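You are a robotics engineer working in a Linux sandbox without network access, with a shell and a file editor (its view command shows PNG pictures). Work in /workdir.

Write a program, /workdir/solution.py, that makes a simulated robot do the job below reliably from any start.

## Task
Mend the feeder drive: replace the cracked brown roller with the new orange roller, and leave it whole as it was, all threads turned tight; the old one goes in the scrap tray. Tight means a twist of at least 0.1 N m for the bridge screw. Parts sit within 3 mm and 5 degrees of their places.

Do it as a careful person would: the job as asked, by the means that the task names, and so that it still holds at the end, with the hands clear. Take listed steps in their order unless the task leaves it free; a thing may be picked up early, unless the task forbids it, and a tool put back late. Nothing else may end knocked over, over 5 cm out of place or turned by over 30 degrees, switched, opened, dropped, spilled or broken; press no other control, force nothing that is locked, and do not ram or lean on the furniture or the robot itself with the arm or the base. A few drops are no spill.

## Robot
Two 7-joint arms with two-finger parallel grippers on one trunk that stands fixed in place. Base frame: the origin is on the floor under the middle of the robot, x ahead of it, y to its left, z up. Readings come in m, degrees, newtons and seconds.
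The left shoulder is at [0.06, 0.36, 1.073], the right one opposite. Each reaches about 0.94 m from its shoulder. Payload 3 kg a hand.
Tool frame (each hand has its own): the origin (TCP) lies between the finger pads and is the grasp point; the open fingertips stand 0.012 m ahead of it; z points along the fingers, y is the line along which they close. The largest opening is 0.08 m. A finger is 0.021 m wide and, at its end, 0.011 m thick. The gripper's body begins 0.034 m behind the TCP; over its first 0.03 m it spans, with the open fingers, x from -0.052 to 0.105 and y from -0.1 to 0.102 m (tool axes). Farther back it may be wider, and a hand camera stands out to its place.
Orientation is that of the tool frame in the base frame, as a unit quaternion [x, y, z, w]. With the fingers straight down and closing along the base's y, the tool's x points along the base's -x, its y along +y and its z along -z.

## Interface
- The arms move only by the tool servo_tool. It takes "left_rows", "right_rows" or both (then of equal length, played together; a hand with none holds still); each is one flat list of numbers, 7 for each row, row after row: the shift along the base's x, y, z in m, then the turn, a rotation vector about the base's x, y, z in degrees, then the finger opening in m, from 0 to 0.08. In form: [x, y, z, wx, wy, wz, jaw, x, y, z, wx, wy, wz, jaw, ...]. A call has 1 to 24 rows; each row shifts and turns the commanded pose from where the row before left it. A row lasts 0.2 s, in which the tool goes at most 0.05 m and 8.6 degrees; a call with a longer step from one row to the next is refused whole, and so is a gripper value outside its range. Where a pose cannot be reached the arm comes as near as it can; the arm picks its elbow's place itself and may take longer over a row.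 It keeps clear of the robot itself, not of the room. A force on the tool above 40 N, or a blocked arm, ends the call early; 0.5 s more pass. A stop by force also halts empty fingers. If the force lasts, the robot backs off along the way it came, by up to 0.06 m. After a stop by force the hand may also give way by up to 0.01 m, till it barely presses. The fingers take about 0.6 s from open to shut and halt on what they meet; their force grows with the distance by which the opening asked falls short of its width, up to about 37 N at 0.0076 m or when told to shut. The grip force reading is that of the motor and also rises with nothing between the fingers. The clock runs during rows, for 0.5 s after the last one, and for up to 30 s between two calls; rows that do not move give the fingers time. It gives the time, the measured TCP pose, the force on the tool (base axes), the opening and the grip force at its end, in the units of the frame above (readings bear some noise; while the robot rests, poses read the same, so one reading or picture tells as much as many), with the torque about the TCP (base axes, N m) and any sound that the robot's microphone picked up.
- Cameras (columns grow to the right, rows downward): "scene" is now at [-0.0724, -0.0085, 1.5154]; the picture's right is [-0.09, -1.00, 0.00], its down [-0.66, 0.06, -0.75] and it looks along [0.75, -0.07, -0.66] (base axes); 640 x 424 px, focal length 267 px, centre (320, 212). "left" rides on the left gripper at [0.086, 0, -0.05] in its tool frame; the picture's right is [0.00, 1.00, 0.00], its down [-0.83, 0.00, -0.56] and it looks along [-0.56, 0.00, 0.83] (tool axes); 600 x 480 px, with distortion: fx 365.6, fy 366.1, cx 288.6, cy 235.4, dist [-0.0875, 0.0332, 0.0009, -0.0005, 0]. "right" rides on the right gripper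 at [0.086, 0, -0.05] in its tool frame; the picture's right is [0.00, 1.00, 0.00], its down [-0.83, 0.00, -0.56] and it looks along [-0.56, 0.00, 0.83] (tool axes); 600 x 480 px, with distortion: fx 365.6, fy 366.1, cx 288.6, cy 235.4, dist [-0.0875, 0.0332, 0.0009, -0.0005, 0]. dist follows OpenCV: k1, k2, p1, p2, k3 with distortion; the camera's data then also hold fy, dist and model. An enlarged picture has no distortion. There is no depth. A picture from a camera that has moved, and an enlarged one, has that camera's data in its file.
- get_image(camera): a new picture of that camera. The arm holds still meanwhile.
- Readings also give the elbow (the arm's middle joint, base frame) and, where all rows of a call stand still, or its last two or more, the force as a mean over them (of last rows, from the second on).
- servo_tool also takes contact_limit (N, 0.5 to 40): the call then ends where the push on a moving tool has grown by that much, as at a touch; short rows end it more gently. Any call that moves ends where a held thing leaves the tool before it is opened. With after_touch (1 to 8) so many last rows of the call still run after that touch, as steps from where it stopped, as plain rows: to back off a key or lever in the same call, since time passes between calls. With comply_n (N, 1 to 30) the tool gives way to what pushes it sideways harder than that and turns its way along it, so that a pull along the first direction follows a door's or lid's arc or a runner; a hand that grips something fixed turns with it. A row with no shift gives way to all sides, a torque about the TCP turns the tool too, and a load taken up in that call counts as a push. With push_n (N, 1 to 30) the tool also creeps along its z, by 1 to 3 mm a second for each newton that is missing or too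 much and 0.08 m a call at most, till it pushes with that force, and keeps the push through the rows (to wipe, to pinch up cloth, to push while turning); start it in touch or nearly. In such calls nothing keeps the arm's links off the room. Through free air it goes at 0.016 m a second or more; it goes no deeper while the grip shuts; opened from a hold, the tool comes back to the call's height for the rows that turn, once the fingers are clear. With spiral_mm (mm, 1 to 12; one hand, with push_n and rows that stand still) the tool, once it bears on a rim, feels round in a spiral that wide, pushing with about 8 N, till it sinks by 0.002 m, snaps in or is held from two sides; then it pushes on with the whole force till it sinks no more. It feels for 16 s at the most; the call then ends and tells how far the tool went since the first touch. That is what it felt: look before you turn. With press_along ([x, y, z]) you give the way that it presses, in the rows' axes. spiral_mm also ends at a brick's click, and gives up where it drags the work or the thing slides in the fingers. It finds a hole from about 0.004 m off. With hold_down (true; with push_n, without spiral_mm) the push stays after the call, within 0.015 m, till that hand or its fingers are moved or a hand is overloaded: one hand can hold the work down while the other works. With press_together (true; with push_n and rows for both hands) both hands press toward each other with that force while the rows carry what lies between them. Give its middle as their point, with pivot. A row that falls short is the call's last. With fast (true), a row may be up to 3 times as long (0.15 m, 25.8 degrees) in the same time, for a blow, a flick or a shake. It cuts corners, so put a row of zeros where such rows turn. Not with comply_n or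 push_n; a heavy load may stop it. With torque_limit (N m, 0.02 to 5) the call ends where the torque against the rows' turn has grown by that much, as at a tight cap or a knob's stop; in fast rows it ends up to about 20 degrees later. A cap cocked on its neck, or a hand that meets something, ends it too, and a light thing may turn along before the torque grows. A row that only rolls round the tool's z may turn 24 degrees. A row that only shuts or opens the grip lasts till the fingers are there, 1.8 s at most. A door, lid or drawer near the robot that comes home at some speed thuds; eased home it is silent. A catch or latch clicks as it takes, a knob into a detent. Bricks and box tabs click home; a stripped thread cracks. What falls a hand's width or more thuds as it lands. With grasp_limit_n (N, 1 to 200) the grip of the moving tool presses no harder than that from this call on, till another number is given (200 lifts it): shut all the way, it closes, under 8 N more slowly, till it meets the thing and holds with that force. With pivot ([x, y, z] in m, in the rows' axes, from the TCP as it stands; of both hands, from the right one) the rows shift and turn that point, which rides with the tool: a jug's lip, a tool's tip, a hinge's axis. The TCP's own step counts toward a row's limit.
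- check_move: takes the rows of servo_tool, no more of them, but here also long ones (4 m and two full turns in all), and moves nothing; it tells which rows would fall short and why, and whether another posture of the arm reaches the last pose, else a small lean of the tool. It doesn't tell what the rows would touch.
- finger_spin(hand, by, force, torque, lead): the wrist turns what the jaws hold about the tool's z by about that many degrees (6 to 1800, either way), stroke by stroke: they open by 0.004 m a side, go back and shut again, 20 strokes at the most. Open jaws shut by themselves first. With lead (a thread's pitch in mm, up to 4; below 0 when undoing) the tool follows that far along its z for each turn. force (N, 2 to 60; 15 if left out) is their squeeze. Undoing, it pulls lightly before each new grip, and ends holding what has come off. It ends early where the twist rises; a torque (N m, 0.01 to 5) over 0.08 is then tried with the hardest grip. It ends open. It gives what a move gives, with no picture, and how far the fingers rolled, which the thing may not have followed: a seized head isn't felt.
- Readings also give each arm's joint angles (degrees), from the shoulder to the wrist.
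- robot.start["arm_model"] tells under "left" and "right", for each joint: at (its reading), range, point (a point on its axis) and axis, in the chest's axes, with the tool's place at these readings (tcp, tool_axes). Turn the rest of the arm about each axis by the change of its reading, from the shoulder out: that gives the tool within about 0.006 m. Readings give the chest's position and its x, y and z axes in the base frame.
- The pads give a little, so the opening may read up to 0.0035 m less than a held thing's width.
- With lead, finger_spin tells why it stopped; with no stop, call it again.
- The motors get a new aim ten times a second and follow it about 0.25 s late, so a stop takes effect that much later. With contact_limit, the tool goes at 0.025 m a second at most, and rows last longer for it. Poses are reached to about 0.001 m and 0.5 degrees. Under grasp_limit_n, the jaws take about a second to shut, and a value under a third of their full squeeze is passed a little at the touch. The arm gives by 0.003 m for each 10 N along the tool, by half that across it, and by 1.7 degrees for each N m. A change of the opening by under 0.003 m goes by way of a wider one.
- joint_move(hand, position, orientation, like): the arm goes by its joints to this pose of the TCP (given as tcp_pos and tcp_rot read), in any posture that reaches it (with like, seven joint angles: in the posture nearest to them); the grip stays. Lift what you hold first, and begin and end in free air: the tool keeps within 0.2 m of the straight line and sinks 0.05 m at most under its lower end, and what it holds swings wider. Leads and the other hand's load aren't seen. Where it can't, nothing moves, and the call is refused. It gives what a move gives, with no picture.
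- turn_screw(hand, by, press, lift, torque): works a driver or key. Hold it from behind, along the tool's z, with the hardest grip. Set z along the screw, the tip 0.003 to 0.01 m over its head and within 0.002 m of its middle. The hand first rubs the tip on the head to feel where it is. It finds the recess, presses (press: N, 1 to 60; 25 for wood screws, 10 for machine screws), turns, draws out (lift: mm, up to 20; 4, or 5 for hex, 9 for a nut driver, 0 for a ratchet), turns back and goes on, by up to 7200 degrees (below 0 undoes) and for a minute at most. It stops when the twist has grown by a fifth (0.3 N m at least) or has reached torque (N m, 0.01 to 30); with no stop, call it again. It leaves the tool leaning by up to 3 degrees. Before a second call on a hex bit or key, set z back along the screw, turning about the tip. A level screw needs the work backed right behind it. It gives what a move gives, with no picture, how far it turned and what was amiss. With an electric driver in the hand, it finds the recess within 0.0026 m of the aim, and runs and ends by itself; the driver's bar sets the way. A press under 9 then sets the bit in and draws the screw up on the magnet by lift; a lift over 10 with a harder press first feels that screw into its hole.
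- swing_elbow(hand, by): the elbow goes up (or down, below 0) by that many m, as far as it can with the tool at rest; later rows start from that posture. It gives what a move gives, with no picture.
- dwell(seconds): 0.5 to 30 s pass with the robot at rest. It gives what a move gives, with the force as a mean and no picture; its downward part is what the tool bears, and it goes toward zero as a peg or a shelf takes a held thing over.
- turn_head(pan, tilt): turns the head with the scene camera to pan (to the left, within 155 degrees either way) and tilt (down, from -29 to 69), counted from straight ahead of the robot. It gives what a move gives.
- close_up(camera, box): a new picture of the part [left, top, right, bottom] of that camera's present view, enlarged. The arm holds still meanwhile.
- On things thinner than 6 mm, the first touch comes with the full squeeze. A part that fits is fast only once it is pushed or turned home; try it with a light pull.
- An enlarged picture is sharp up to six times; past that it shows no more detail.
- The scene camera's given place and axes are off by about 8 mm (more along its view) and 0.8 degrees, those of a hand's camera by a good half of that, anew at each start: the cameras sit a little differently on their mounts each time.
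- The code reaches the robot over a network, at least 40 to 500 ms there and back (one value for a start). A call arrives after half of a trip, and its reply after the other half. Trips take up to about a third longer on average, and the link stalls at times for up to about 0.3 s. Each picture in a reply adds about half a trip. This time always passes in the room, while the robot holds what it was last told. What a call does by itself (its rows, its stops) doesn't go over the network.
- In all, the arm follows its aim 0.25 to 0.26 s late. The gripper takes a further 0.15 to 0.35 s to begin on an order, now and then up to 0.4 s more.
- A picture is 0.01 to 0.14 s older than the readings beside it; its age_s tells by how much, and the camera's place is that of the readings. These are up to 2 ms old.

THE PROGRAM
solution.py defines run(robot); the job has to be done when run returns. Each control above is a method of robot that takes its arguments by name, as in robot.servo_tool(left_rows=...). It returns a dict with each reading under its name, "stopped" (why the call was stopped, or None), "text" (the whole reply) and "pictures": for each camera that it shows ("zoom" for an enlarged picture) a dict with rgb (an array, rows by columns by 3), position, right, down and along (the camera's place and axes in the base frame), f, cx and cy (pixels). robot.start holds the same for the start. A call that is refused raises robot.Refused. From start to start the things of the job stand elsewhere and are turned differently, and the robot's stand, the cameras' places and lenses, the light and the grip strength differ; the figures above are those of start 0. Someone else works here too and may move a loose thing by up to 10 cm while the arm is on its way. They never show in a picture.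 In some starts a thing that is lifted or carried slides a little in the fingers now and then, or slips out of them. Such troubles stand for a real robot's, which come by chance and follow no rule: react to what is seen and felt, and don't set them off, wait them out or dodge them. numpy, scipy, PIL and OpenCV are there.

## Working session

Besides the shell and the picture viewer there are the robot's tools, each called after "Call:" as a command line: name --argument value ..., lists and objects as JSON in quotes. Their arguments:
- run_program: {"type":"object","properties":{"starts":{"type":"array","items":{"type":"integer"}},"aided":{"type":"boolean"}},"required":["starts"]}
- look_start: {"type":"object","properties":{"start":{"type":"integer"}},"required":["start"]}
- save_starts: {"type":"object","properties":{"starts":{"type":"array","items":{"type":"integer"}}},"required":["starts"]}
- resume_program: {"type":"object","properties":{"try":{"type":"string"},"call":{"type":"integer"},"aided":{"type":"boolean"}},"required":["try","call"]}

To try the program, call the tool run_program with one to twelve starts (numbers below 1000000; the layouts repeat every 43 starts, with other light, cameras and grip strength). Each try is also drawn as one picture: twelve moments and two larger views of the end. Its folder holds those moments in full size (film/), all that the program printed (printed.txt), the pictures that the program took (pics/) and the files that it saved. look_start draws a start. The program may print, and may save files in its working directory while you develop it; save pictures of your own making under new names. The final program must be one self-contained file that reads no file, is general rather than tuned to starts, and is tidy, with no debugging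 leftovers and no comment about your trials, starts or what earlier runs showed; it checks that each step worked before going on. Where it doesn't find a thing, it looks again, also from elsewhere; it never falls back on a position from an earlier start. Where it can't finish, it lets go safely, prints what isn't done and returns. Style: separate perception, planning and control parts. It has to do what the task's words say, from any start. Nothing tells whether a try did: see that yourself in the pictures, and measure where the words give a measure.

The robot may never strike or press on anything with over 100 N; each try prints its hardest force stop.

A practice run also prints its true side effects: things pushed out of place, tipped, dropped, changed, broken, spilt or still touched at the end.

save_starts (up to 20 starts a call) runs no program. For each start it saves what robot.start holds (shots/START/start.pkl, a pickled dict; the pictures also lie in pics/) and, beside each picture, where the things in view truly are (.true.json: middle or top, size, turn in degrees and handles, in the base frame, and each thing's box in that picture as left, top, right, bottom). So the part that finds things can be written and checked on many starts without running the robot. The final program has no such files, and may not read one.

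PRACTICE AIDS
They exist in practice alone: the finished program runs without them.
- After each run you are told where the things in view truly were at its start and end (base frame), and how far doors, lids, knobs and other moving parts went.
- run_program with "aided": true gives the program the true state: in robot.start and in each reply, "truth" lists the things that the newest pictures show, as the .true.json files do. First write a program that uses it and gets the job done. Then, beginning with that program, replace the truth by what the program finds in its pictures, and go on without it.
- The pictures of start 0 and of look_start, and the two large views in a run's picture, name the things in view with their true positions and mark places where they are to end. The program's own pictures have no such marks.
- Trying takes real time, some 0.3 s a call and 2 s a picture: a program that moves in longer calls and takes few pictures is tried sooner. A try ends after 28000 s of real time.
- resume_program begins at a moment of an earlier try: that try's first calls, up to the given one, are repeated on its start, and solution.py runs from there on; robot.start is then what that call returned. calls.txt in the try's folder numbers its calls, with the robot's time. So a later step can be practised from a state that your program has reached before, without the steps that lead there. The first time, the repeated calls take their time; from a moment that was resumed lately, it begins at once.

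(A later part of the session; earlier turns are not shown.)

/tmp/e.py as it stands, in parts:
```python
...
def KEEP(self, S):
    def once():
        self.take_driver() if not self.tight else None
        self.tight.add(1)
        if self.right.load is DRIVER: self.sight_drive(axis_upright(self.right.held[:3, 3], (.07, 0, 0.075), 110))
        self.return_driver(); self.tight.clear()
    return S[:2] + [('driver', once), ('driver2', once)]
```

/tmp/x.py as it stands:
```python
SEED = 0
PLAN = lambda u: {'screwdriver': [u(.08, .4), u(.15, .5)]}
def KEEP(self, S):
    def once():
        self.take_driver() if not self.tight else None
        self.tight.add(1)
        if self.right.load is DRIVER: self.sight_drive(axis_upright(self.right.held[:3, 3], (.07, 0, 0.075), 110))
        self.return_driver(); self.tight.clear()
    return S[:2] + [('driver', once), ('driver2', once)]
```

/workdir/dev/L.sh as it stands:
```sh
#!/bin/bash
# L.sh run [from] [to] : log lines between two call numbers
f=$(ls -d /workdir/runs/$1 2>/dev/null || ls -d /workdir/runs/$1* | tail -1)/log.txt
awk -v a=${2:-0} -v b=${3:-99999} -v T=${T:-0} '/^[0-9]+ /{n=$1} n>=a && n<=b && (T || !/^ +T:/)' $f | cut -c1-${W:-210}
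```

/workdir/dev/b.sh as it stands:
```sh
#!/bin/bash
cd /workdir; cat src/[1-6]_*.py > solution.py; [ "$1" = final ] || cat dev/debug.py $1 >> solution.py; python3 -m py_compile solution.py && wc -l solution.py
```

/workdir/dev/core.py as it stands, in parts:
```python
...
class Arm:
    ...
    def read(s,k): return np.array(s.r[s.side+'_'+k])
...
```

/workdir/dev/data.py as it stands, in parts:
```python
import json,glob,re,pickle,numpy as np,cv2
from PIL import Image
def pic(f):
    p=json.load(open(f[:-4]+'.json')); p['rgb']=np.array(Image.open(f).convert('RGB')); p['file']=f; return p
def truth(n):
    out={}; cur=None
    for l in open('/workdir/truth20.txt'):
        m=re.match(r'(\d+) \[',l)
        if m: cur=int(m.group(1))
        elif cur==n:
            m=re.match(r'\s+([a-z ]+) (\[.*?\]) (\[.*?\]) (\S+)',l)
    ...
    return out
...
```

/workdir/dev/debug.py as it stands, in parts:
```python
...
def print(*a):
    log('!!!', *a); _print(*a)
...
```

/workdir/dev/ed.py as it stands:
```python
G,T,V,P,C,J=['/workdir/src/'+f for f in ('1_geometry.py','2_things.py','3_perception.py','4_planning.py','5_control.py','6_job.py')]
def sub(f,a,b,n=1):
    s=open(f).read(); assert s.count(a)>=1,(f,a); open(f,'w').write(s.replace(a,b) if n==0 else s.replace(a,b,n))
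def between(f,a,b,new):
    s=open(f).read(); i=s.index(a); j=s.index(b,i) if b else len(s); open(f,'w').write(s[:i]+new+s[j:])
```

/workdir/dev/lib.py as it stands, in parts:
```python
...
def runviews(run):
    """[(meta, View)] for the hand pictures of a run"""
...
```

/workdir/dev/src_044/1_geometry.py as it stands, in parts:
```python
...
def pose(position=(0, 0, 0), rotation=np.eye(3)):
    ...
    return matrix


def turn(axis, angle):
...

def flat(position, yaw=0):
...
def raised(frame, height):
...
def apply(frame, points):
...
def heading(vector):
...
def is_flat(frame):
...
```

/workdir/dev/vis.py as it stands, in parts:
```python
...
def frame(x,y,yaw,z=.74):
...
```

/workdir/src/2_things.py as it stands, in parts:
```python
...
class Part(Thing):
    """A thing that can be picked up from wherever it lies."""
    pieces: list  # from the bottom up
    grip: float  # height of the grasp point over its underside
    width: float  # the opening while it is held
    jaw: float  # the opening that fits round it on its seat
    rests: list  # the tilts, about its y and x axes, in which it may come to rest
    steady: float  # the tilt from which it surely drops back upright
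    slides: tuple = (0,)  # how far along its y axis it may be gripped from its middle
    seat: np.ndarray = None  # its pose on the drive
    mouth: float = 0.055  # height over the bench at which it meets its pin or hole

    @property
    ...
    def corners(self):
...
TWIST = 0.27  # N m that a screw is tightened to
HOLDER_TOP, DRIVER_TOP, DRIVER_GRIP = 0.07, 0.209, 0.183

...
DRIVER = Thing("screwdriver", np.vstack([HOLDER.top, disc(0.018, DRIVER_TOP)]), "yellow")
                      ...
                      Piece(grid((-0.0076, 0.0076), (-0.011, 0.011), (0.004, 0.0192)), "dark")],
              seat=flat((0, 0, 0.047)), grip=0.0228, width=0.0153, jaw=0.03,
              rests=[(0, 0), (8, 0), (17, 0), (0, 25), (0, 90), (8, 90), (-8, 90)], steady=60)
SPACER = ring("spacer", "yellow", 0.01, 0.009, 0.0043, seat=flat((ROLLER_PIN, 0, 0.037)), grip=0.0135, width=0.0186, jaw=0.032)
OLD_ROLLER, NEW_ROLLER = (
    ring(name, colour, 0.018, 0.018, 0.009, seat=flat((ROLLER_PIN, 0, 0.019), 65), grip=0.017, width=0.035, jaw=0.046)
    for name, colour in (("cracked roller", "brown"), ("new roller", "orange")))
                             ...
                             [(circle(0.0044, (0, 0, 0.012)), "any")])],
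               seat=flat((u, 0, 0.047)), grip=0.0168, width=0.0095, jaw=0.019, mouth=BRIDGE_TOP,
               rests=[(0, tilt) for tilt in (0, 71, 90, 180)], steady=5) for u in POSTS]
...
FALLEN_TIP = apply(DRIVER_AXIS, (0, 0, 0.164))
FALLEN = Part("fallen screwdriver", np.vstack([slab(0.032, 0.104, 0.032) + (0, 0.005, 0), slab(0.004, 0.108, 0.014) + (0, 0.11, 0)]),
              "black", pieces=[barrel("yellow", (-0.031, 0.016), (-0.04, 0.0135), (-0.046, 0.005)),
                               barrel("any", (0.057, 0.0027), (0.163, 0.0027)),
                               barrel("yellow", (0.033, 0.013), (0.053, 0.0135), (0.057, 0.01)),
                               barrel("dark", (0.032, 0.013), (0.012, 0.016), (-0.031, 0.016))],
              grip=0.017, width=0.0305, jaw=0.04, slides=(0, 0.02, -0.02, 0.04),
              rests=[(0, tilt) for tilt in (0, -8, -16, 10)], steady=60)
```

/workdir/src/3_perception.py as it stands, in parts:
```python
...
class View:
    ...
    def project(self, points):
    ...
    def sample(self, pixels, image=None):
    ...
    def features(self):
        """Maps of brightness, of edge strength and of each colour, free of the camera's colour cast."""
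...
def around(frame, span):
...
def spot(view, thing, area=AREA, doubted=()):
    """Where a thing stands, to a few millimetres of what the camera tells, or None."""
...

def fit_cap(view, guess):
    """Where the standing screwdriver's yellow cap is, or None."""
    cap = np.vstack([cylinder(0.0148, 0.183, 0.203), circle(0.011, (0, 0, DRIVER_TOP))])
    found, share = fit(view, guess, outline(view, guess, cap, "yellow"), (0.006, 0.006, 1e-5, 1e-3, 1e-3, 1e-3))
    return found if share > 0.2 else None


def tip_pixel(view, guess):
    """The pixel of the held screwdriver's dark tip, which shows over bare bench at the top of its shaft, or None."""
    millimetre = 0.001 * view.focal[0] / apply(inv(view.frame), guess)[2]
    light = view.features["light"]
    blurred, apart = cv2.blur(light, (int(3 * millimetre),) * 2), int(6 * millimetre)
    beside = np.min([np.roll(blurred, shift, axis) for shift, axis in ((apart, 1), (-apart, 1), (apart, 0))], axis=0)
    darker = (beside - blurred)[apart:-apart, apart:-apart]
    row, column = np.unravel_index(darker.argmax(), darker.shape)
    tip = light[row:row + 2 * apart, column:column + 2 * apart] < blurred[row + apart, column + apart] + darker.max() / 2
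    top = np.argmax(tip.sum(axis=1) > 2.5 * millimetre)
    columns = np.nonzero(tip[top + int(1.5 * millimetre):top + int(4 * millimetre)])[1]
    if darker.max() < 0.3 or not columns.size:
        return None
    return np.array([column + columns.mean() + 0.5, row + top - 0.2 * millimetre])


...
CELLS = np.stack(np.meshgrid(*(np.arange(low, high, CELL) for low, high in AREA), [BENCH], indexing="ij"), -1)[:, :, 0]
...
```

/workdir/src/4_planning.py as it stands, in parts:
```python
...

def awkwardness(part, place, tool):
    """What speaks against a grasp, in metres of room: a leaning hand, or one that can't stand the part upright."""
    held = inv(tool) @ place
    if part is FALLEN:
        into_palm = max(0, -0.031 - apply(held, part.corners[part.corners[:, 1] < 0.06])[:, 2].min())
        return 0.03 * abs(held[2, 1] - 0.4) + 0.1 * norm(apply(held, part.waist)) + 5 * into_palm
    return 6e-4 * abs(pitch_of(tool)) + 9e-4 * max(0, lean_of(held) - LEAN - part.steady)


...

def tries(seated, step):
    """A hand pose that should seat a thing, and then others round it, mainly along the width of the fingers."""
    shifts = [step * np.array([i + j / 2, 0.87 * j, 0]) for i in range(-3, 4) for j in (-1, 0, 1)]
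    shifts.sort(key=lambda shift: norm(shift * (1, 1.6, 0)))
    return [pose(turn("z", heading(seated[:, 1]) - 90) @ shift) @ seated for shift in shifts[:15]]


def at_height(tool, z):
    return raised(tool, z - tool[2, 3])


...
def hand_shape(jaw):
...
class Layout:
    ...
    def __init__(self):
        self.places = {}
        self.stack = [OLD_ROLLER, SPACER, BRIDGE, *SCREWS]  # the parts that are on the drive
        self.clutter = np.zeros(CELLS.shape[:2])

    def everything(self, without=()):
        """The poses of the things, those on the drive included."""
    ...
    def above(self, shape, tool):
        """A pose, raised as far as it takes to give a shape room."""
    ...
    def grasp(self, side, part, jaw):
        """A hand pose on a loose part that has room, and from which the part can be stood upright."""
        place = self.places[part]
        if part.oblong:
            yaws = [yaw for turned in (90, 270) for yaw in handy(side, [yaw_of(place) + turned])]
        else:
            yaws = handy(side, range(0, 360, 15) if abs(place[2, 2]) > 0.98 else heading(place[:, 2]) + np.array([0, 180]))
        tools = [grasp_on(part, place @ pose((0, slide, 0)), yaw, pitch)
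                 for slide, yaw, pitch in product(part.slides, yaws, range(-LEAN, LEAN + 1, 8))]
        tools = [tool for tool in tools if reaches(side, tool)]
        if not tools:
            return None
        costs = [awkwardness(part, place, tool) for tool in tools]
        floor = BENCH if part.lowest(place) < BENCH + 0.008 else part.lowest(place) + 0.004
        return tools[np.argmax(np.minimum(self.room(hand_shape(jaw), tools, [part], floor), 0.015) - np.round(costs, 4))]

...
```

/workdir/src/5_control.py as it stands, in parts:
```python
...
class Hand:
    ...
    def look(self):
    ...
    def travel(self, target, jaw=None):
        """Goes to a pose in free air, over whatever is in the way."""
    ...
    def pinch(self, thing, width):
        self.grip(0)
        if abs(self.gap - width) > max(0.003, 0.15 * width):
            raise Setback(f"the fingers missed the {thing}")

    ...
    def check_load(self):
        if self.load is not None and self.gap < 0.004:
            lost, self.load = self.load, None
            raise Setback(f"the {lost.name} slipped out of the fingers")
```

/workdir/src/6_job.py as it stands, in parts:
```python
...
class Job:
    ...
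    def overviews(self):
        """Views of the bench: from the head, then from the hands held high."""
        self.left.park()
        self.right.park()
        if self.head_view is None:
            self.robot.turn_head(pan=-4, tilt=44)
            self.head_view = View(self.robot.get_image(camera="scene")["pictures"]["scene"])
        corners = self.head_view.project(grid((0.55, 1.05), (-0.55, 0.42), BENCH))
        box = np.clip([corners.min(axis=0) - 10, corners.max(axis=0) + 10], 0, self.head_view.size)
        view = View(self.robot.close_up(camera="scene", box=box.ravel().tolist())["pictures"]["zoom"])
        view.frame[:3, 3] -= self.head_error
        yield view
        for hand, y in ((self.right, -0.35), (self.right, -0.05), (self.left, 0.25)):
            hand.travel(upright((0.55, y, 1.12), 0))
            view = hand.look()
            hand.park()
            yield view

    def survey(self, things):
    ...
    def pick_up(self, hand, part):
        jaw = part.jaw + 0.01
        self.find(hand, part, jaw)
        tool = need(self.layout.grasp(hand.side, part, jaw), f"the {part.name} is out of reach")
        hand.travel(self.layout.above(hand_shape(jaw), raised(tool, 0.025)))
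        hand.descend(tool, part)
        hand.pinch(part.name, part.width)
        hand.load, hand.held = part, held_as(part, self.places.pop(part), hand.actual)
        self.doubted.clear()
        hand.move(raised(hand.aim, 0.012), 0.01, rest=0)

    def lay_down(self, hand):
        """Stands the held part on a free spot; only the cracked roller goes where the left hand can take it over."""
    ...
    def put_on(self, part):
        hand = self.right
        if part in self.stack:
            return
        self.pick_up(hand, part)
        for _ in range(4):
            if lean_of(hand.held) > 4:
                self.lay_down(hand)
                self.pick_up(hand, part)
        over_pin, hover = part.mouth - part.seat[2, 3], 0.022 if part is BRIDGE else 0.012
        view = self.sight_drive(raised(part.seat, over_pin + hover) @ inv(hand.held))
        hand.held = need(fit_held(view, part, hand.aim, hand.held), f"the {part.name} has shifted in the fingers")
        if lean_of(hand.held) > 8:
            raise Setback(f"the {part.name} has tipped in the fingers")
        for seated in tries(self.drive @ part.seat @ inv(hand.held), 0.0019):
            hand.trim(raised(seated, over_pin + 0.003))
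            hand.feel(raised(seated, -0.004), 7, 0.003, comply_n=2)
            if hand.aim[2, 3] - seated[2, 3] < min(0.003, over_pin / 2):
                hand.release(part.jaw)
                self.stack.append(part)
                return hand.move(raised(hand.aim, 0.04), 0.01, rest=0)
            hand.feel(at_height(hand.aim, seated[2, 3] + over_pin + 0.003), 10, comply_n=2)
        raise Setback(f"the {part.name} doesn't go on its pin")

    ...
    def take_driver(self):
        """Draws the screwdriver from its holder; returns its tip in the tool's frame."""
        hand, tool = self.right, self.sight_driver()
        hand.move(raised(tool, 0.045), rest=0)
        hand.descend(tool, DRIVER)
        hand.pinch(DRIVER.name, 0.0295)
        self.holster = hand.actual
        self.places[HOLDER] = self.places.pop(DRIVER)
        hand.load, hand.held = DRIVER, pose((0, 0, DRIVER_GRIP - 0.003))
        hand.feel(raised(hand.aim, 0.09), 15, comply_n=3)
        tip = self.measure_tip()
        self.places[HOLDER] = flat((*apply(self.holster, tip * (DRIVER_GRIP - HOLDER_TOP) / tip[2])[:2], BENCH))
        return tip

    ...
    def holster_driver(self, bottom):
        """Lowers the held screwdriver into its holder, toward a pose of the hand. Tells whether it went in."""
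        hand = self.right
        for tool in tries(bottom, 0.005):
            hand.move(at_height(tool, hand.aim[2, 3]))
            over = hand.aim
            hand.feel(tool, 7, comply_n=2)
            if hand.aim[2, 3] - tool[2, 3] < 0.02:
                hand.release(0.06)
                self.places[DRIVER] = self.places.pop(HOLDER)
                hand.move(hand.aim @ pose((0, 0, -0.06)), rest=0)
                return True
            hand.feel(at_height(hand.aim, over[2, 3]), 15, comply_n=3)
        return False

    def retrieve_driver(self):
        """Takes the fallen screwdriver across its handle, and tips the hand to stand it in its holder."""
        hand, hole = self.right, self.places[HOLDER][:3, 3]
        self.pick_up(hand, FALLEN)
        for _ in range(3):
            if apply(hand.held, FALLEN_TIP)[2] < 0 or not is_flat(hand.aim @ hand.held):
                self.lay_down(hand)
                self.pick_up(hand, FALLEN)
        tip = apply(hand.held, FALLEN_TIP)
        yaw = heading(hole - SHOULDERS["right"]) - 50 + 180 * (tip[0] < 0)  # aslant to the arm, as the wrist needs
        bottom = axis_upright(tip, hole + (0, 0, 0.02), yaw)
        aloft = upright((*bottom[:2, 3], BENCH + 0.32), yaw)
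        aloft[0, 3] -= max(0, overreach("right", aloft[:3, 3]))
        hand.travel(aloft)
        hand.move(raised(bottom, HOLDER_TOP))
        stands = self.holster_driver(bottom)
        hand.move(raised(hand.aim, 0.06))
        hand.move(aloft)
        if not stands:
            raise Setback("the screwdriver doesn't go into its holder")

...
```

View /workdir/m.png

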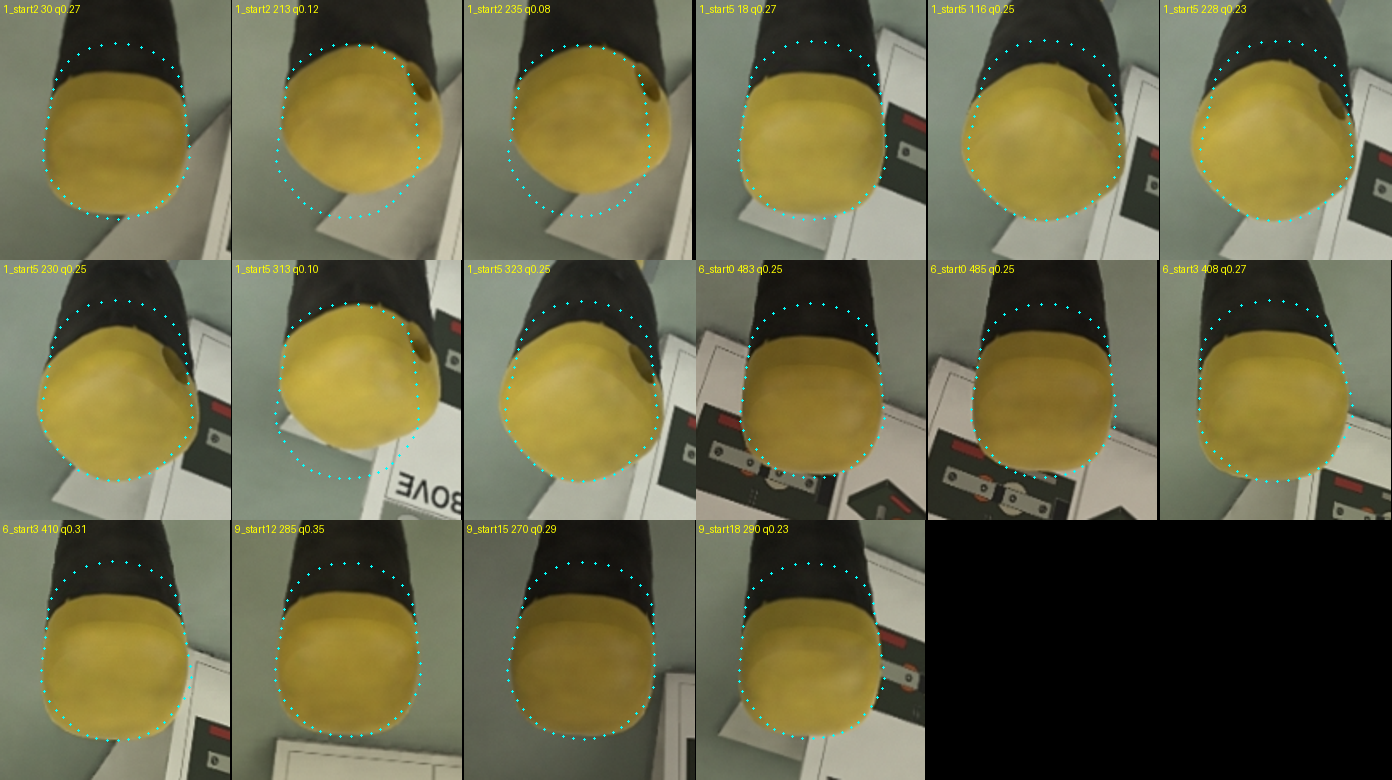

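```bash
cd /workdir; cat > /tmp/p.py <<'E'
exec(open('dev/ed.py').read())
between(V,'def fit_cap','def tip_pixel','''def find_cap(view, near):
    """Where the standing screwdriver is, by the middle of its yellow cap, or None."""
    guess = spot(view, DRIVER, around(near, 0.04))
    if guess is None:
        return None
    cap, camera = apply(guess, (0, 0, CAP_MIDDLE)), view.frame[:3, 3]
    _, labels, stats, middles = cv2.connectedComponentsWithStats(np.uint8(view.features["yellow"]))
    label = view.sample(view.project(cap)[None, None], np.float32(labels == labels.flat[0])) if False else labels[tuple(np.int32(np.clip(view.project(cap), 0, view.size - 1))[::-1])]
    across = np.sqrt(stats[label, cv2.CC_STAT_AREA]) * apply(inv(view.frame), cap)[2] / view.focal[0]
    ray = view.ray(middles[label] + 0.5)
    LOGV.append(across)
    return flat(camera + ray * (cap[2] - camera[2]) / ray[2] - (0, 0, CAP_MIDDLE)) if label and 0.018 < across < 0.04 else None


''')
sub(V,'view.sample(view.project(cap)[None, None], np.float32(labels == labels.flat[0])) if False else ','')
sub(T,'HOLDER_TOP, DRIVER_TOP, DRIVER_GRIP = 0.07, 0.209, 0.183','HOLDER_TOP, DRIVER_GRIP, CAP_MIDDLE, DRIVER_TOP = 0.07, 0.183, 0.2, 0.209')
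E
python3 /tmp/p.py; cat > dev/t30.py <<'E'
exec(open('dev/lib.py').read())
import sys,glob,os
LOGV=[]
for run in sorted(os.listdir('runs')):
  if run[:3] in ('039','041','046','047','049','051') and os.path.exists(f'runs/{run}/meta.pkl'):
    for m,view in runviews(run):
        if m['who'].endswith('sight_driver') or m['who'].endswith('take_driver'):
            t=[t for t in m['truth'] or [] if t['name']=='cross screwdriver' and t['centre'][2]>0.83]
            f=find_cap(view,m['aim'])
            if f is None and not t: continue
            print(run[:3],run[9:],m['n'], None if f is None or not t else np.round((inv(m['aim'])[:3,:3]@(f[:3,3]-t[0]['centre']))[:2]*1e3,1), t and t[0]['tilt'], '%.4f'%LOGV[-1], end=' | ')
E
python3 dev/t30.py
```

```text
039 11 260 [1.9 3. ] 87 0.0271 | 039 11 262 [2.3 3.2] 87 0.0274 | 039 12 285 [2.6 1.3] 87 0.0275 | 039 14 245 [0.5 3.6] 87 0.0272 | 039 14 247 [2.3 4.7] 87 0.0274 | 039 15 270 [3.5 3.7] 87 0.0278 | 039 17 266 [2.1 2.6] 87 0.0274 | 039 18 290 [2.2 4.1] 87 0.0276 | 039 19 236 [0.9 3.1] 87 0.0274 | 039 19 238 [3.1 2.5] 87 0.0270 | 046 0 483 [3.1 5. ] 87 0.0273 | 046 0 485 [3.8 3.1] 87 0.0273 | 046 2 367 [2.  4.1] 87 0.0276 | 046 3 408 [2.  3.7] 87 0.0271 | 046 3 410 [2.5 4.3] 87 0.0275 | 046 4 378 [2.6 2.9] 87 0.0276 | 046 4 380 [2.2 3.7] 87 0.0271 | 047 0 28 [1.4 3.4] 87 0.0277 | 047 0 30 [1.7 4.1] 87 0.0275 | 047 1 30 [1.3 2.8] 87 0.0276 | 047 2 30 [3. 4.] 87 0.0278 | 047 4 16 [2.  2.6] 87 0.0276 | 047 4 18 [2.2 3.6] 87 0.0270 | 049 0 28 [1.5 3.7] 87 0.0277 | 049 0 30 [1.8 4.4] 87 0.0276 | 049 2 30 [2.2 3.5] 87 0.0277 | 049 4 16 [2.  3.3] 87 0.0274 | 049 4 18 [1.2 2.8] 87 0.0276 | 049 8 30 [3.4 3.6] 87 0.0275 | 051 2 30 [3.2 3.6] 87 0.0276 | 051 2 213 [-2.8 -4.8] 85 0.0287 | 051 2 235 [-3.3 -4.7] 85 0.0287 | 051 5 18 [3.1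 5.1] 87 0.0269 | 051 5 116 [ 4.  -4.4] 86 0.0281 | 051 5 228 [11.6  0.5] 86 0.0282 | 051 5 230 [12.1  1.8] 86 0.0280 | 051 5 313 [1.8 3.2] 88 0.0278 | 051 5 323 [10.4 -1.8] 87 0.0282 | 051 7 17 [2.3 2.7] 87 0.0274 | 051 8 30 [2.7 2.7] 87 0.0277 | 
```

```bash
cd /workdir; cat > /tmp/p.py <<'E'
exec(open('dev/ed.py').read())
sub(V,'    LOGV.append(across)\n','')
sub(V,'''    label = labels[tuple(np.int32(np.clip(view.project(cap), 0, view.size - 1))[::-1])]
''','''    column, row = np.int32(np.clip(view.project(cap), 0, view.size - 1))
    label = labels[row, column]
''')
sub(V,'''    return flat(camera + ray * (cap[2] - camera[2]) / ray[2] - (0, 0, CAP_MIDDLE)) if label and 0.018 < across < 0.04 else None''','''    return flat(camera + ray * (cap[2] - camera[2]) / ray[2] - (0, 0, CAP_MIDDLE)) if 0.018 < across < 0.04 else None''')
sub(T,'0.07, 0.183, 0.2, 0.209','0.07, 0.183, 0.196, 0.209')
sub(J,'''            view = hand.look()
            guess = spot(view, DRIVER, around(before, 0.04))
            found = None if guess is None else fit_cap(view, guess)
''','''            found = find_cap(hand.look(), before)
''')
# widths as ranges
sub(T,'width: float  # the opening while it is held','width: tuple  # the least and the most that the opening may be while it is held')
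sub(T,'width=0.0153','width=(0.0123, 0.0183)')
sub(T,'width=0.0186','width=(0.0156, 0.0216)')
sub(T,'width=0.035','width=(0.031, 0.039)')
sub(T,'width=0.0095','width=(0.0065, 0.0125)')
sub(T,'width=0.0305, jaw=0.04, slides=(0, 0.02, -0.02, 0.04)','width=(0.002, 0.036), jaw=0.04, slides=(0, 0.02, -0.02, 0.04, 0.08, 0.11)')
sub(J,'hand.pinch(DRIVER.name, 0.0295)','hand.pinch(DRIVER.name, (0.025, 0.036))')
sub(C,'if abs(self.gap - width) > max(0.003, 0.15 * width):','if not width[0] < self.gap < width[1]:')
sub(C,'self.gap < 0.004','self.gap < 0.002')
sub(J,'''            if apply(hand.held, FALLEN_TIP)[2] < 0 or not is_flat(hand.aim @ hand.held):
                self.lay_down(hand)
                self.pick_up(hand, FALLEN)
''','''            if hand.gap < 0.02 or apply(hand.held, FALLEN_TIP)[2] < 0 or not is_flat(hand.aim @ hand.held):
                self.lay_down(hand)
                self.pick_up(hand, FALLEN)
''')
between(P,'def tries','def at_height','''def tries(seated, step, rings, bias=1):
    """A hand pose that should seat a thing, then others ever farther off; with a bias, mainly along the fingers' width."""
    shifts = [step * np.array([i + j / 2, 0.87 * j, 0]) for i, j in product(range(-4, 5), repeat=2)]
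    shifts.sort(key=lambda shift: norm(shift * (1, bias, 0)))
    return [pose(turn("z", heading(seated[:, 1]) - 90) @ shift) @ seated
            for shift in shifts if norm(shift * (1, bias, 0)) < (rings + 0.1) * step]


''')
sub(J,'inv(hand.held), 0.0019)','inv(hand.held), 0.0019, 3, 1.6)')
sub(J,'tries(bottom, 0.005)','tries(bottom, 0.004, 3)')
sub(P,'''        into_palm = max(0, -0.031 - apply(held, part.corners[part.corners[:, 1] < 0.06])[:, 2].min())
''','''        corners = apply(held, part.corners)
        into_palm = -0.031 - np.min(corners[:, 2], where=np.abs(corners[:, 0]) < 0.1, initial=-0.031)
''')
E
python3 /tmp/p.py; python3 - <<'E'
exec(open('/workdir/dev/lib.py').read())
print(len(tries(np.eye(4),0.0019,3,1.6)), len(tries(np.eye(4),.004,3)))
print([np.round(t[:2,3]*1e3,1).tolist() for t in tries(np.eye(4),0.0019,3,1.6)])
E
sed -i "s/'screwdriver': \[u(.08,.4), u(.15,.5)\]/'screwdriver': [u(.08,.4)]/; s/, ('driver2', once)//" /tmp/x.py; cat dev/e2.py /tmp/x.py > /tmp/e.py; dev/b.sh /tmp/e.py
```

```text
25 37
[[0.0, 0.0], [-1.9, 0.0], [1.9, 0.0], [-1.0, 1.7], [-1.0, -1.7], [1.0, 1.7], [1.0, -1.7], [-3.8, 0.0], [3.8, 0.0], [-2.8, 1.7], [-2.8, -1.7], [2.8, 1.7], [2.8, -1.7], [0.0, 3.3], [0.0, -3.3], [-4.8, 1.7], [-4.8, -1.7], [4.8, 1.7], [4.8, -1.7], [-1.9, 3.3], [-1.9, -3.3], [1.9, 3.3], [1.9, -3.3], [-5.7, 0.0], [5.7, 0.0]]
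1796 solution.py
```

Call:
run_program --starts '[2,8,0,7,12,14]' --aided true

```text
start 2: the program ran to its end; ended at 259 s after 93 calls; force stops 0; side effects: none; picture: runs/052_start2/film.png
truly, at the start (base frame, m): feeder drive base middle [0.716, 0.037, 0.767], turned -83.0 degrees; tape sprocket middle [0.713, 0.059, 0.772], turned -83.0 degrees; new orange roller middle [0.629, -0.269, 0.749], turned 97.0 degrees; brass spacer middle [0.719, 0.014, 0.781], turned -83.0 degrees; steel bridge middle [0.716, 0.037, 0.797], turned -83.0 degrees; bridge screw middle [0.707, 0.106, 0.789], turned -83.0 degrees; bridge screw middle [0.725, -0.033, 0.789], turned -83.0 degrees; cracked brown roller middle [0.719, 0.014, 0.768], turned -83.0 degrees; scrap top [0.8, 0.25, 0.744], turned -90.0 degrees; cross screwdriver middle [0.782, -0.306, 0.846], turned -107.0 degrees; scrap tray middle [0.8, 0.25, 0.755], turned -90.0 degrees
truly, at the end (base frame, m): feeder drive base middle [0.677, 0.026, 0.767], turned -83.0 degrees; tape sprocket middle [0.674, 0.048, 0.772], turned -83.0 degrees; new orange roller middle [0.629, -0.269, 0.749], turned 97.0 degrees; brass spacer middle [0.679, 0.003, 0.781], turned -83.0 degrees; steel bridge middle [0.677, 0.026, 0.797], turned -83.0 degrees; bridge screw middle [0.668, 0.095, 0.789], turned -83.0 degrees; bridge screw middle [0.685, -0.044, 0.789], turned -83.0 degrees; cracked brown roller middle [0.679, 0.003, 0.768], turned -83.0 degrees; scrap top [0.8, 0.25, 0.744], turned -90.0 degrees; cross screwdriver middle [0.785, -0.302, 0.846], turned -101.0 degrees
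dropped screwdriver 40
Trying to driver: the screwdriver slipped (emulated)
The feeder drive is mended.

start 8: the program ran to its end; ended at 252 s after 92 calls; force stops 0; side effects: none; picture: runs/052_start8/film.png
truly, at the start (base frame, m): feeder drive base middle [0.768, 0.011, 0.767], turned -93.0 degrees; tape sprocket middle [0.769, 0.034, 0.772], turned -93.0 degrees; new orange roller middle [0.687, -0.245, 0.749], turned -51.0 degrees; brass spacer middle [0.767, -0.011, 0.781], turned -93.0 degrees; steel bridge middle [0.768, 0.011, 0.797], turned -93.0 degrees; bridge screw middle [0.772, 0.081, 0.789], turned -93.0 degrees; bridge screw middle [0.764, -0.059, 0.789], turned -93.0 degrees; cracked brown roller middle [0.767, -0.011, 0.768], turned -93.0 degrees; scrap top [0.85, 0.3, 0.744], turned -90.0 degrees; cross screwdriver middle [0.832, -0.255, 0.846], turned -107.0 degrees; scrap tray middle [0.85, 0.3, 0.755], turned -90.0 degrees
truly, at the end (base frame, m): feeder drive base middle [0.709, -0.036, 0.767], turned -93.0 degrees; tape sprocket middle [0.71, -0.014, 0.772], turned -93.0 degrees; new orange roller middle [0.687, -0.245, 0.749], turned -51.0 degrees; brass spacer middle [0.708, -0.059, 0.781], turned -93.0 degrees; steel bridge middle [0.709, -0.036, 0.797], turned -93.0 degrees; bridge screw middle [0.713, 0.034, 0.789], turned -93.0 degrees; bridge screw middle [0.705, -0.106, 0.789], turned -93.0 degrees; cracked brown roller middle [0.708, -0.059, 0.768], turned -93.0 degrees; scrap top [0.85, 0.3, 0.744], turned -90.0 degrees
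dropped screwdriver 39
Trying to driver: the screwdriver slipped (emulated)
Trying to driver: something is in the way of the fallen screwdriver
Trying to driver: something is in the way of the fallen screwdriver
Trying to driver: something is in the way of the fallen screwdriver
Trying to driver: something is in the way of the fallen screwdriver
Not done: driver

start 0: the program ran to its end; ended at 274 s after 99 calls; force stops 0; side effects: none; picture: runs/052_start0/film.png
truly, at the start (base frame, m): feeder drive base middle [0.826, -0.167, 0.767], turned -36.0 degrees; tape sprocket middle [0.808, -0.154, 0.772], turned -36.0 degrees; new orange roller middle [0.697, -0.413, 0.749], turned -144.0 degrees; brass spacer middle [0.844, -0.18, 0.781], turned -36.0 degrees; steel bridge middle [0.826, -0.167, 0.797], turned -36.0 degrees; bridge screw middle [0.769, -0.126, 0.789], turned -36.0 degrees; bridge screw middle [0.883, -0.208, 0.789], turned -36.0 degrees; cracked brown roller middle [0.844, -0.18, 0.768], turned -36.0 degrees; scrap top [0.78, 0.055, 0.744], turned 74.0 degrees; cross screwdriver middle [0.832, -0.356, 0.846], turned -107.0 degrees; scrap tray middle [0.78, 0.055, 0.755], turned 74.0 degrees
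truly, at the end (base frame, m): feeder drive base middle [0.746, -0.167, 0.767], turned -36.0 degrees; tape sprocket middle [0.727, -0.154, 0.772], turned -36.0 degrees; new orange roller middle [0.697, -0.413, 0.749], turned -144.0 degrees; brass spacer middle [0.764, -0.18, 0.781], turned -36.0 degrees; steel bridge middle [0.746, -0.167, 0.797], turned -36.0 degrees; bridge screw middle [0.689, -0.126, 0.789], turned -36.0 degrees; bridge screw middle [0.802, -0.208, 0.789], turned -36.0 degrees; cracked brown roller middle [0.764, -0.18, 0.768], turned -36.0 degrees; scrap top [0.78, 0.055, 0.744], turned 74.0 degrees
dropped screwdriver 39
Trying to driver: the screwdriver slipped (emulated)
Trying to driver: something is in the way of the fallen screwdriver
Trying to driver: something is in the way of the fallen screwdriver
Trying to driver: something is in the way of the fallen screwdriver
Trying to driver: something is in the way of the fallen screwdriver
Not done: driver

start 7: the program ran to its end; ended at 373 s after 147 calls; force stops 0; side effects: none; picture: runs/052_start7/film.png
truly, at the start (base frame, m): feeder drive base middle [0.677, -0.026, 0.767], turned -68.0 degrees; tape sprocket middle [0.668, -0.005, 0.772], turned -68.0 degrees; new orange roller middle [0.685, -0.271, 0.749], turned -131.0 degrees; brass spacer middle [0.685, -0.047, 0.781], turned -68.0 degrees; steel bridge middle [0.677, -0.026, 0.797], turned -68.0 degrees; bridge screw middle [0.651, 0.039, 0.789], turned -68.0 degrees; bridge screw middle [0.703, -0.091, 0.789], turned -68.0 degrees; cracked brown roller middle [0.685, -0.047, 0.768], turned -68.0 degrees; scrap top [0.8, 0.25, 0.744], turned -90.0 degrees; cross screwdriver middle [0.782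, -0.306, 0.846], turned -107.0 degrees; scrap tray middle [0.8, 0.25, 0.755], turned -90.0 degrees
truly, at the end (base frame, m): feeder drive base middle [0.677, -0.026, 0.767], turned -68.0 degrees; tape sprocket middle [0.668, -0.005, 0.772], turned -68.0 degrees; new orange roller middle [0.685, -0.271, 0.749], turned -131.0 degrees; brass spacer middle [0.685, -0.047, 0.781], turned -68.0 degrees; steel bridge middle [0.677, -0.026, 0.797], turned -68.0 degrees; bridge screw middle [0.651, 0.039, 0.789], turned -68.0 degrees; bridge screw middle [0.703, -0.091, 0.789], turned -68.0 degrees; cracked brown roller middle [0.685, -0.047, 0.768], turned -68.0 degrees; scrap top [0.8, 0.25, 0.744], turned -90.0 degrees; cross screwdriver middle [0.774, -0.301, 0.846], turned 123.0 degrees
dropped screwdriver 22
Trying to driver: the screwdriver slipped (emulated)
dropped screwdriver 89
Trying to driver: the screwdriver slipped (emulated)
The feeder drive is mended.

start 12: the program ran to its end; ended at 299 s after 142 calls; force stops 0; side effects: none; picture: runs/052_start12/film.png
truly, at the start (base frame, m): feeder drive base middle [0.765, -0.005, 0.767], turned -116.0 degrees; tape sprocket middle [0.775, 0.015, 0.772], turned -116.0 degrees; new orange roller middle [0.688, -0.18, 0.749], turned -73.0 degrees; brass spacer middle [0.755, -0.026, 0.781], turned -116.0 degrees; steel bridge middle [0.765, -0.005, 0.797], turned -116.0 degrees; bridge screw middle [0.795, 0.058, 0.789], turned -116.0 degrees; bridge screw middle [0.735, -0.068, 0.789], turned -116.0 degrees; cracked brown roller middle [0.755, -0.026, 0.768], turned -116.0 degrees; scrap top [0.8, 0.25, 0.744], turned -90.0 degrees; cross screwdriver middle [0.782, -0.306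, 0.846], turned -107.0 degrees; scrap tray middle [0.8, 0.25, 0.755], turned -90.0 degrees
truly, at the end (base frame, m): feeder drive base middle [0.677, -0.026, 0.767], turned -116.0 degrees; tape sprocket middle [0.686, -0.006, 0.772], turned -116.0 degrees; new orange roller middle [0.688, -0.18, 0.749], turned -73.0 degrees; brass spacer middle [0.667, -0.046, 0.781], turned -116.0 degrees; steel bridge middle [0.677, -0.026, 0.797], turned -116.0 degrees; bridge screw middle [0.708, 0.037, 0.789], turned -116.0 degrees; bridge screw middle [0.646, -0.088, 0.789], turned -116.0 degrees; cracked brown roller middle [0.667, -0.046, 0.768], turned -116.0 degrees; scrap top [0.8, 0.25, 0.744], turned -90.0 degrees; cross screwdriver middle [0.774, -0.302, 0.846], turned -176.0 degrees
dropped screwdriver 36
Trying to driver: the screwdriver slipped (emulated)
dropped screwdriver 110
Trying to driver: the screwdriver slipped (emulated)
The feeder drive is mended.

start 14: the program ran to its end; ended at 343 s after 143 calls; force stops 0; side effects: none; picture: runs/052_start14/film.png
truly, at the start (base frame, m): feeder drive base middle [0.715, -0.075, 0.767], turned -65.0 degrees; tape sprocket middle [0.705, -0.054, 0.772], turned -65.0 degrees; new orange roller middle [0.766, -0.238, 0.749], turned 18.0 degrees; brass spacer middle [0.724, -0.095, 0.781], turned -65.0 degrees; steel bridge middle [0.715, -0.075, 0.797], turned -65.0 degrees; bridge screw middle [0.685, -0.011, 0.789], turned -65.0 degrees; bridge screw middle [0.744, -0.138, 0.789], turned -65.0 degrees; cracked brown roller middle [0.724, -0.095, 0.768], turned -65.0 degrees; scrap top [0.8, 0.2, 0.744], turned -90.0 degrees; cross screwdriver middle [0.782, -0.356, 0.846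], turned -107.0 degrees; scrap tray middle [0.8, 0.2, 0.755], turned -90.0 degrees
truly, at the end (base frame, m): feeder drive base middle [0.715, -0.075, 0.767], turned -65.0 degrees; tape sprocket middle [0.705, -0.054, 0.772], turned -65.0 degrees; new orange roller middle [0.766, -0.238, 0.749], turned 18.0 degrees; brass spacer middle [0.724, -0.095, 0.781], turned -65.0 degrees; steel bridge middle [0.715, -0.075, 0.797], turned -65.0 degrees; bridge screw middle [0.685, -0.011, 0.789], turned -65.0 degrees; bridge screw middle [0.744, -0.138, 0.789], turned -65.0 degrees; cracked brown roller middle [0.724, -0.095, 0.768], turned -65.0 degrees; scrap top [0.8, 0.2, 0.744], turned -90.0 degrees
dropped screwdriver 27
Trying to driver: the screwdriver slipped (emulated)
dropped screwdriver 107
Trying to driver: the screwdriver slipped (emulated)
Trying to driver: something is in the way of the fallen screwdriver
Trying to driver: something is in the way of the fallen screwdriver
Trying to driver: something is in the way of the fallen screwdriver
Not done: driver
```

```bash
cd /workdir; for s in 8 0 14; do W=130 dev/L.sh 052_start$s | grep -B2 "!!!.*in the way" | head -3 | cut -d' ' -f1,3-; done; python3 - <<'E'
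import cv2,glob,numpy as np
ims=[cv2.imread(sorted(glob.glob(f'runs/{r}/pics/*_right.png'))[-1]) for r in ('052_start8','052_start0','052_start14')]
cv2.imwrite('m.png',np.hstack(ims))
E
```

```text
52 retrieve_driver.pick_up.travel t136 [ 908.  -346.2  792.9] y180/32.1 F [0.3, 0.9, -0.9] Mz 0.01 g 0.0502 
53 retrieve_driver.pick_up.feel t137 [ 908.6 -346.3  788.7] y180/31.9 F [-0.7, -1.0, -0.1] Mz -0.01 g 0.0502 stopped in row 3 (r
!!! to driver: something is in the way of the fallen screwdriver
55 retrieve_driver.pick_up.travel t138 [ 863.3 -352.7  835.7] y161/8.0 F [0.7, -0.9, -0.3] Mz 0.03 g 0.0495 
56 retrieve_driver.pick_up.feel t140 [ 863.8 -350.4  824.2] y161/8.0 F [1.0, -0.6, -0.6] Mz 0.0 g 0.0495 stopped in row 5 (right
!!! to driver: something is in the way of the fallen screwdriver
119 retrieve_driver.pick_up.travel t283 [ 663.9 -174.9  794.2] y-41/24.3 F [0.0, -0.1, 0.2] Mz 0.0 g 0.0494 
120 retrieve_driver.pick_up.feel t284 [ 663.6 -174.5  786.4] y-41/24.3 F [-0.2, -0.4, 0.0] Mz 0.02 g 0.0494 stopped in row 4 (ri
!!! to driver: something is in the way of the fallen screwdriver
```

View /workdir/m.png

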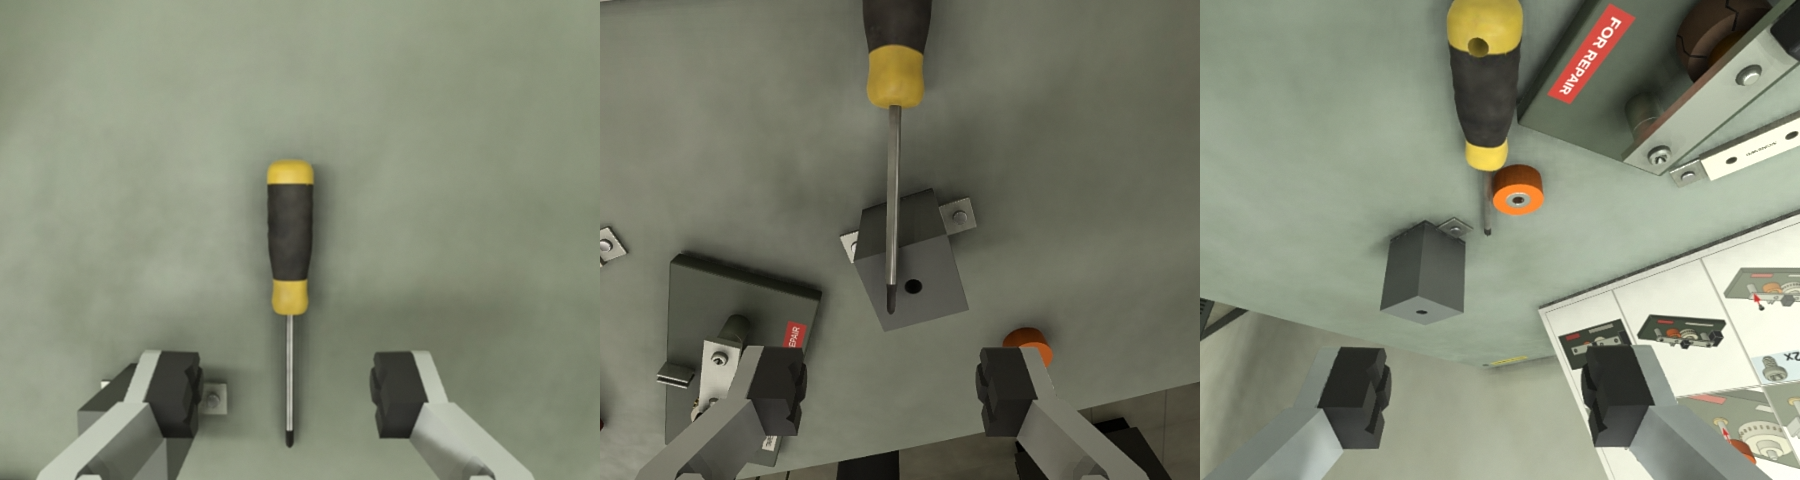

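```bash
cd /workdir; cat > /tmp/p.py <<'E'
exec(open('dev/ed.py').read())
sub(T,'for tilt in (0, -8, -16, 10)]','for tilt in (0, -8, -16, 10, 25)]')
sub(P,'''        self.clutter = np.zeros(CELLS.shape[:2])
''','''        self.clutter = np.zeros(CELLS.shape[:2])
        self.tried = []  # grasps that haven't got the part which is being picked up
''')
sub(P,'''        costs = [awkwardness(part, place, tool) for tool in tools]
''','''        costs = [awkwardness(part, place, tool) + sum(0.015 * likeness(tool, tried) for tried in self.tried) for tool in tools]
''')
sub(P,'''def awkwardness(''','''def likeness(tool, other):
    """From 1 for the same hand pose down to 0 for one that puts the fingers or the body elsewhere."""
    body = [(0, 0, 0), (0, 0.05, -0.05)]
    return max(0, 1 - norm(apply(tool, body) - apply(other, body)) / 0.03)


def awkwardness(''')
sub(J,'''        hand.travel(self.layout.above(hand_shape(jaw), raised(tool, 0.025)))
''','''        self.layout.tried.append(tool)
        hand.travel(self.layout.above(hand_shape(jaw), raised(tool, 0.025)))
''')
sub(J,'''        self.doubted.clear()
''','''        self.doubted, self.layout.tried = [], []
''')
E
python3 /tmp/p.py; cp -r src dev/src_052
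cat > /tmp/x.py <<'E'
SEED = 1
PLAN = lambda u: {'bridge': [u(.03,.15), 0, u(.05,.2)], 'spacer': [u(.03,.15), 0, u(.05, .2)], 'cracked roller': [u(.03,.15), 0, u(.05,.25)], 'new roller': [u(.05,.2)], 'screw': [u(.02,.12), 0, u(.02, .12), 0, u(.05,.15)]}
def KEEP(self, S):
    return S[:13]
E
cat dev/e2.py /tmp/x.py > /tmp/e.py; dev/b.sh /tmp/e.py
```

```text
1799 solution.py
```

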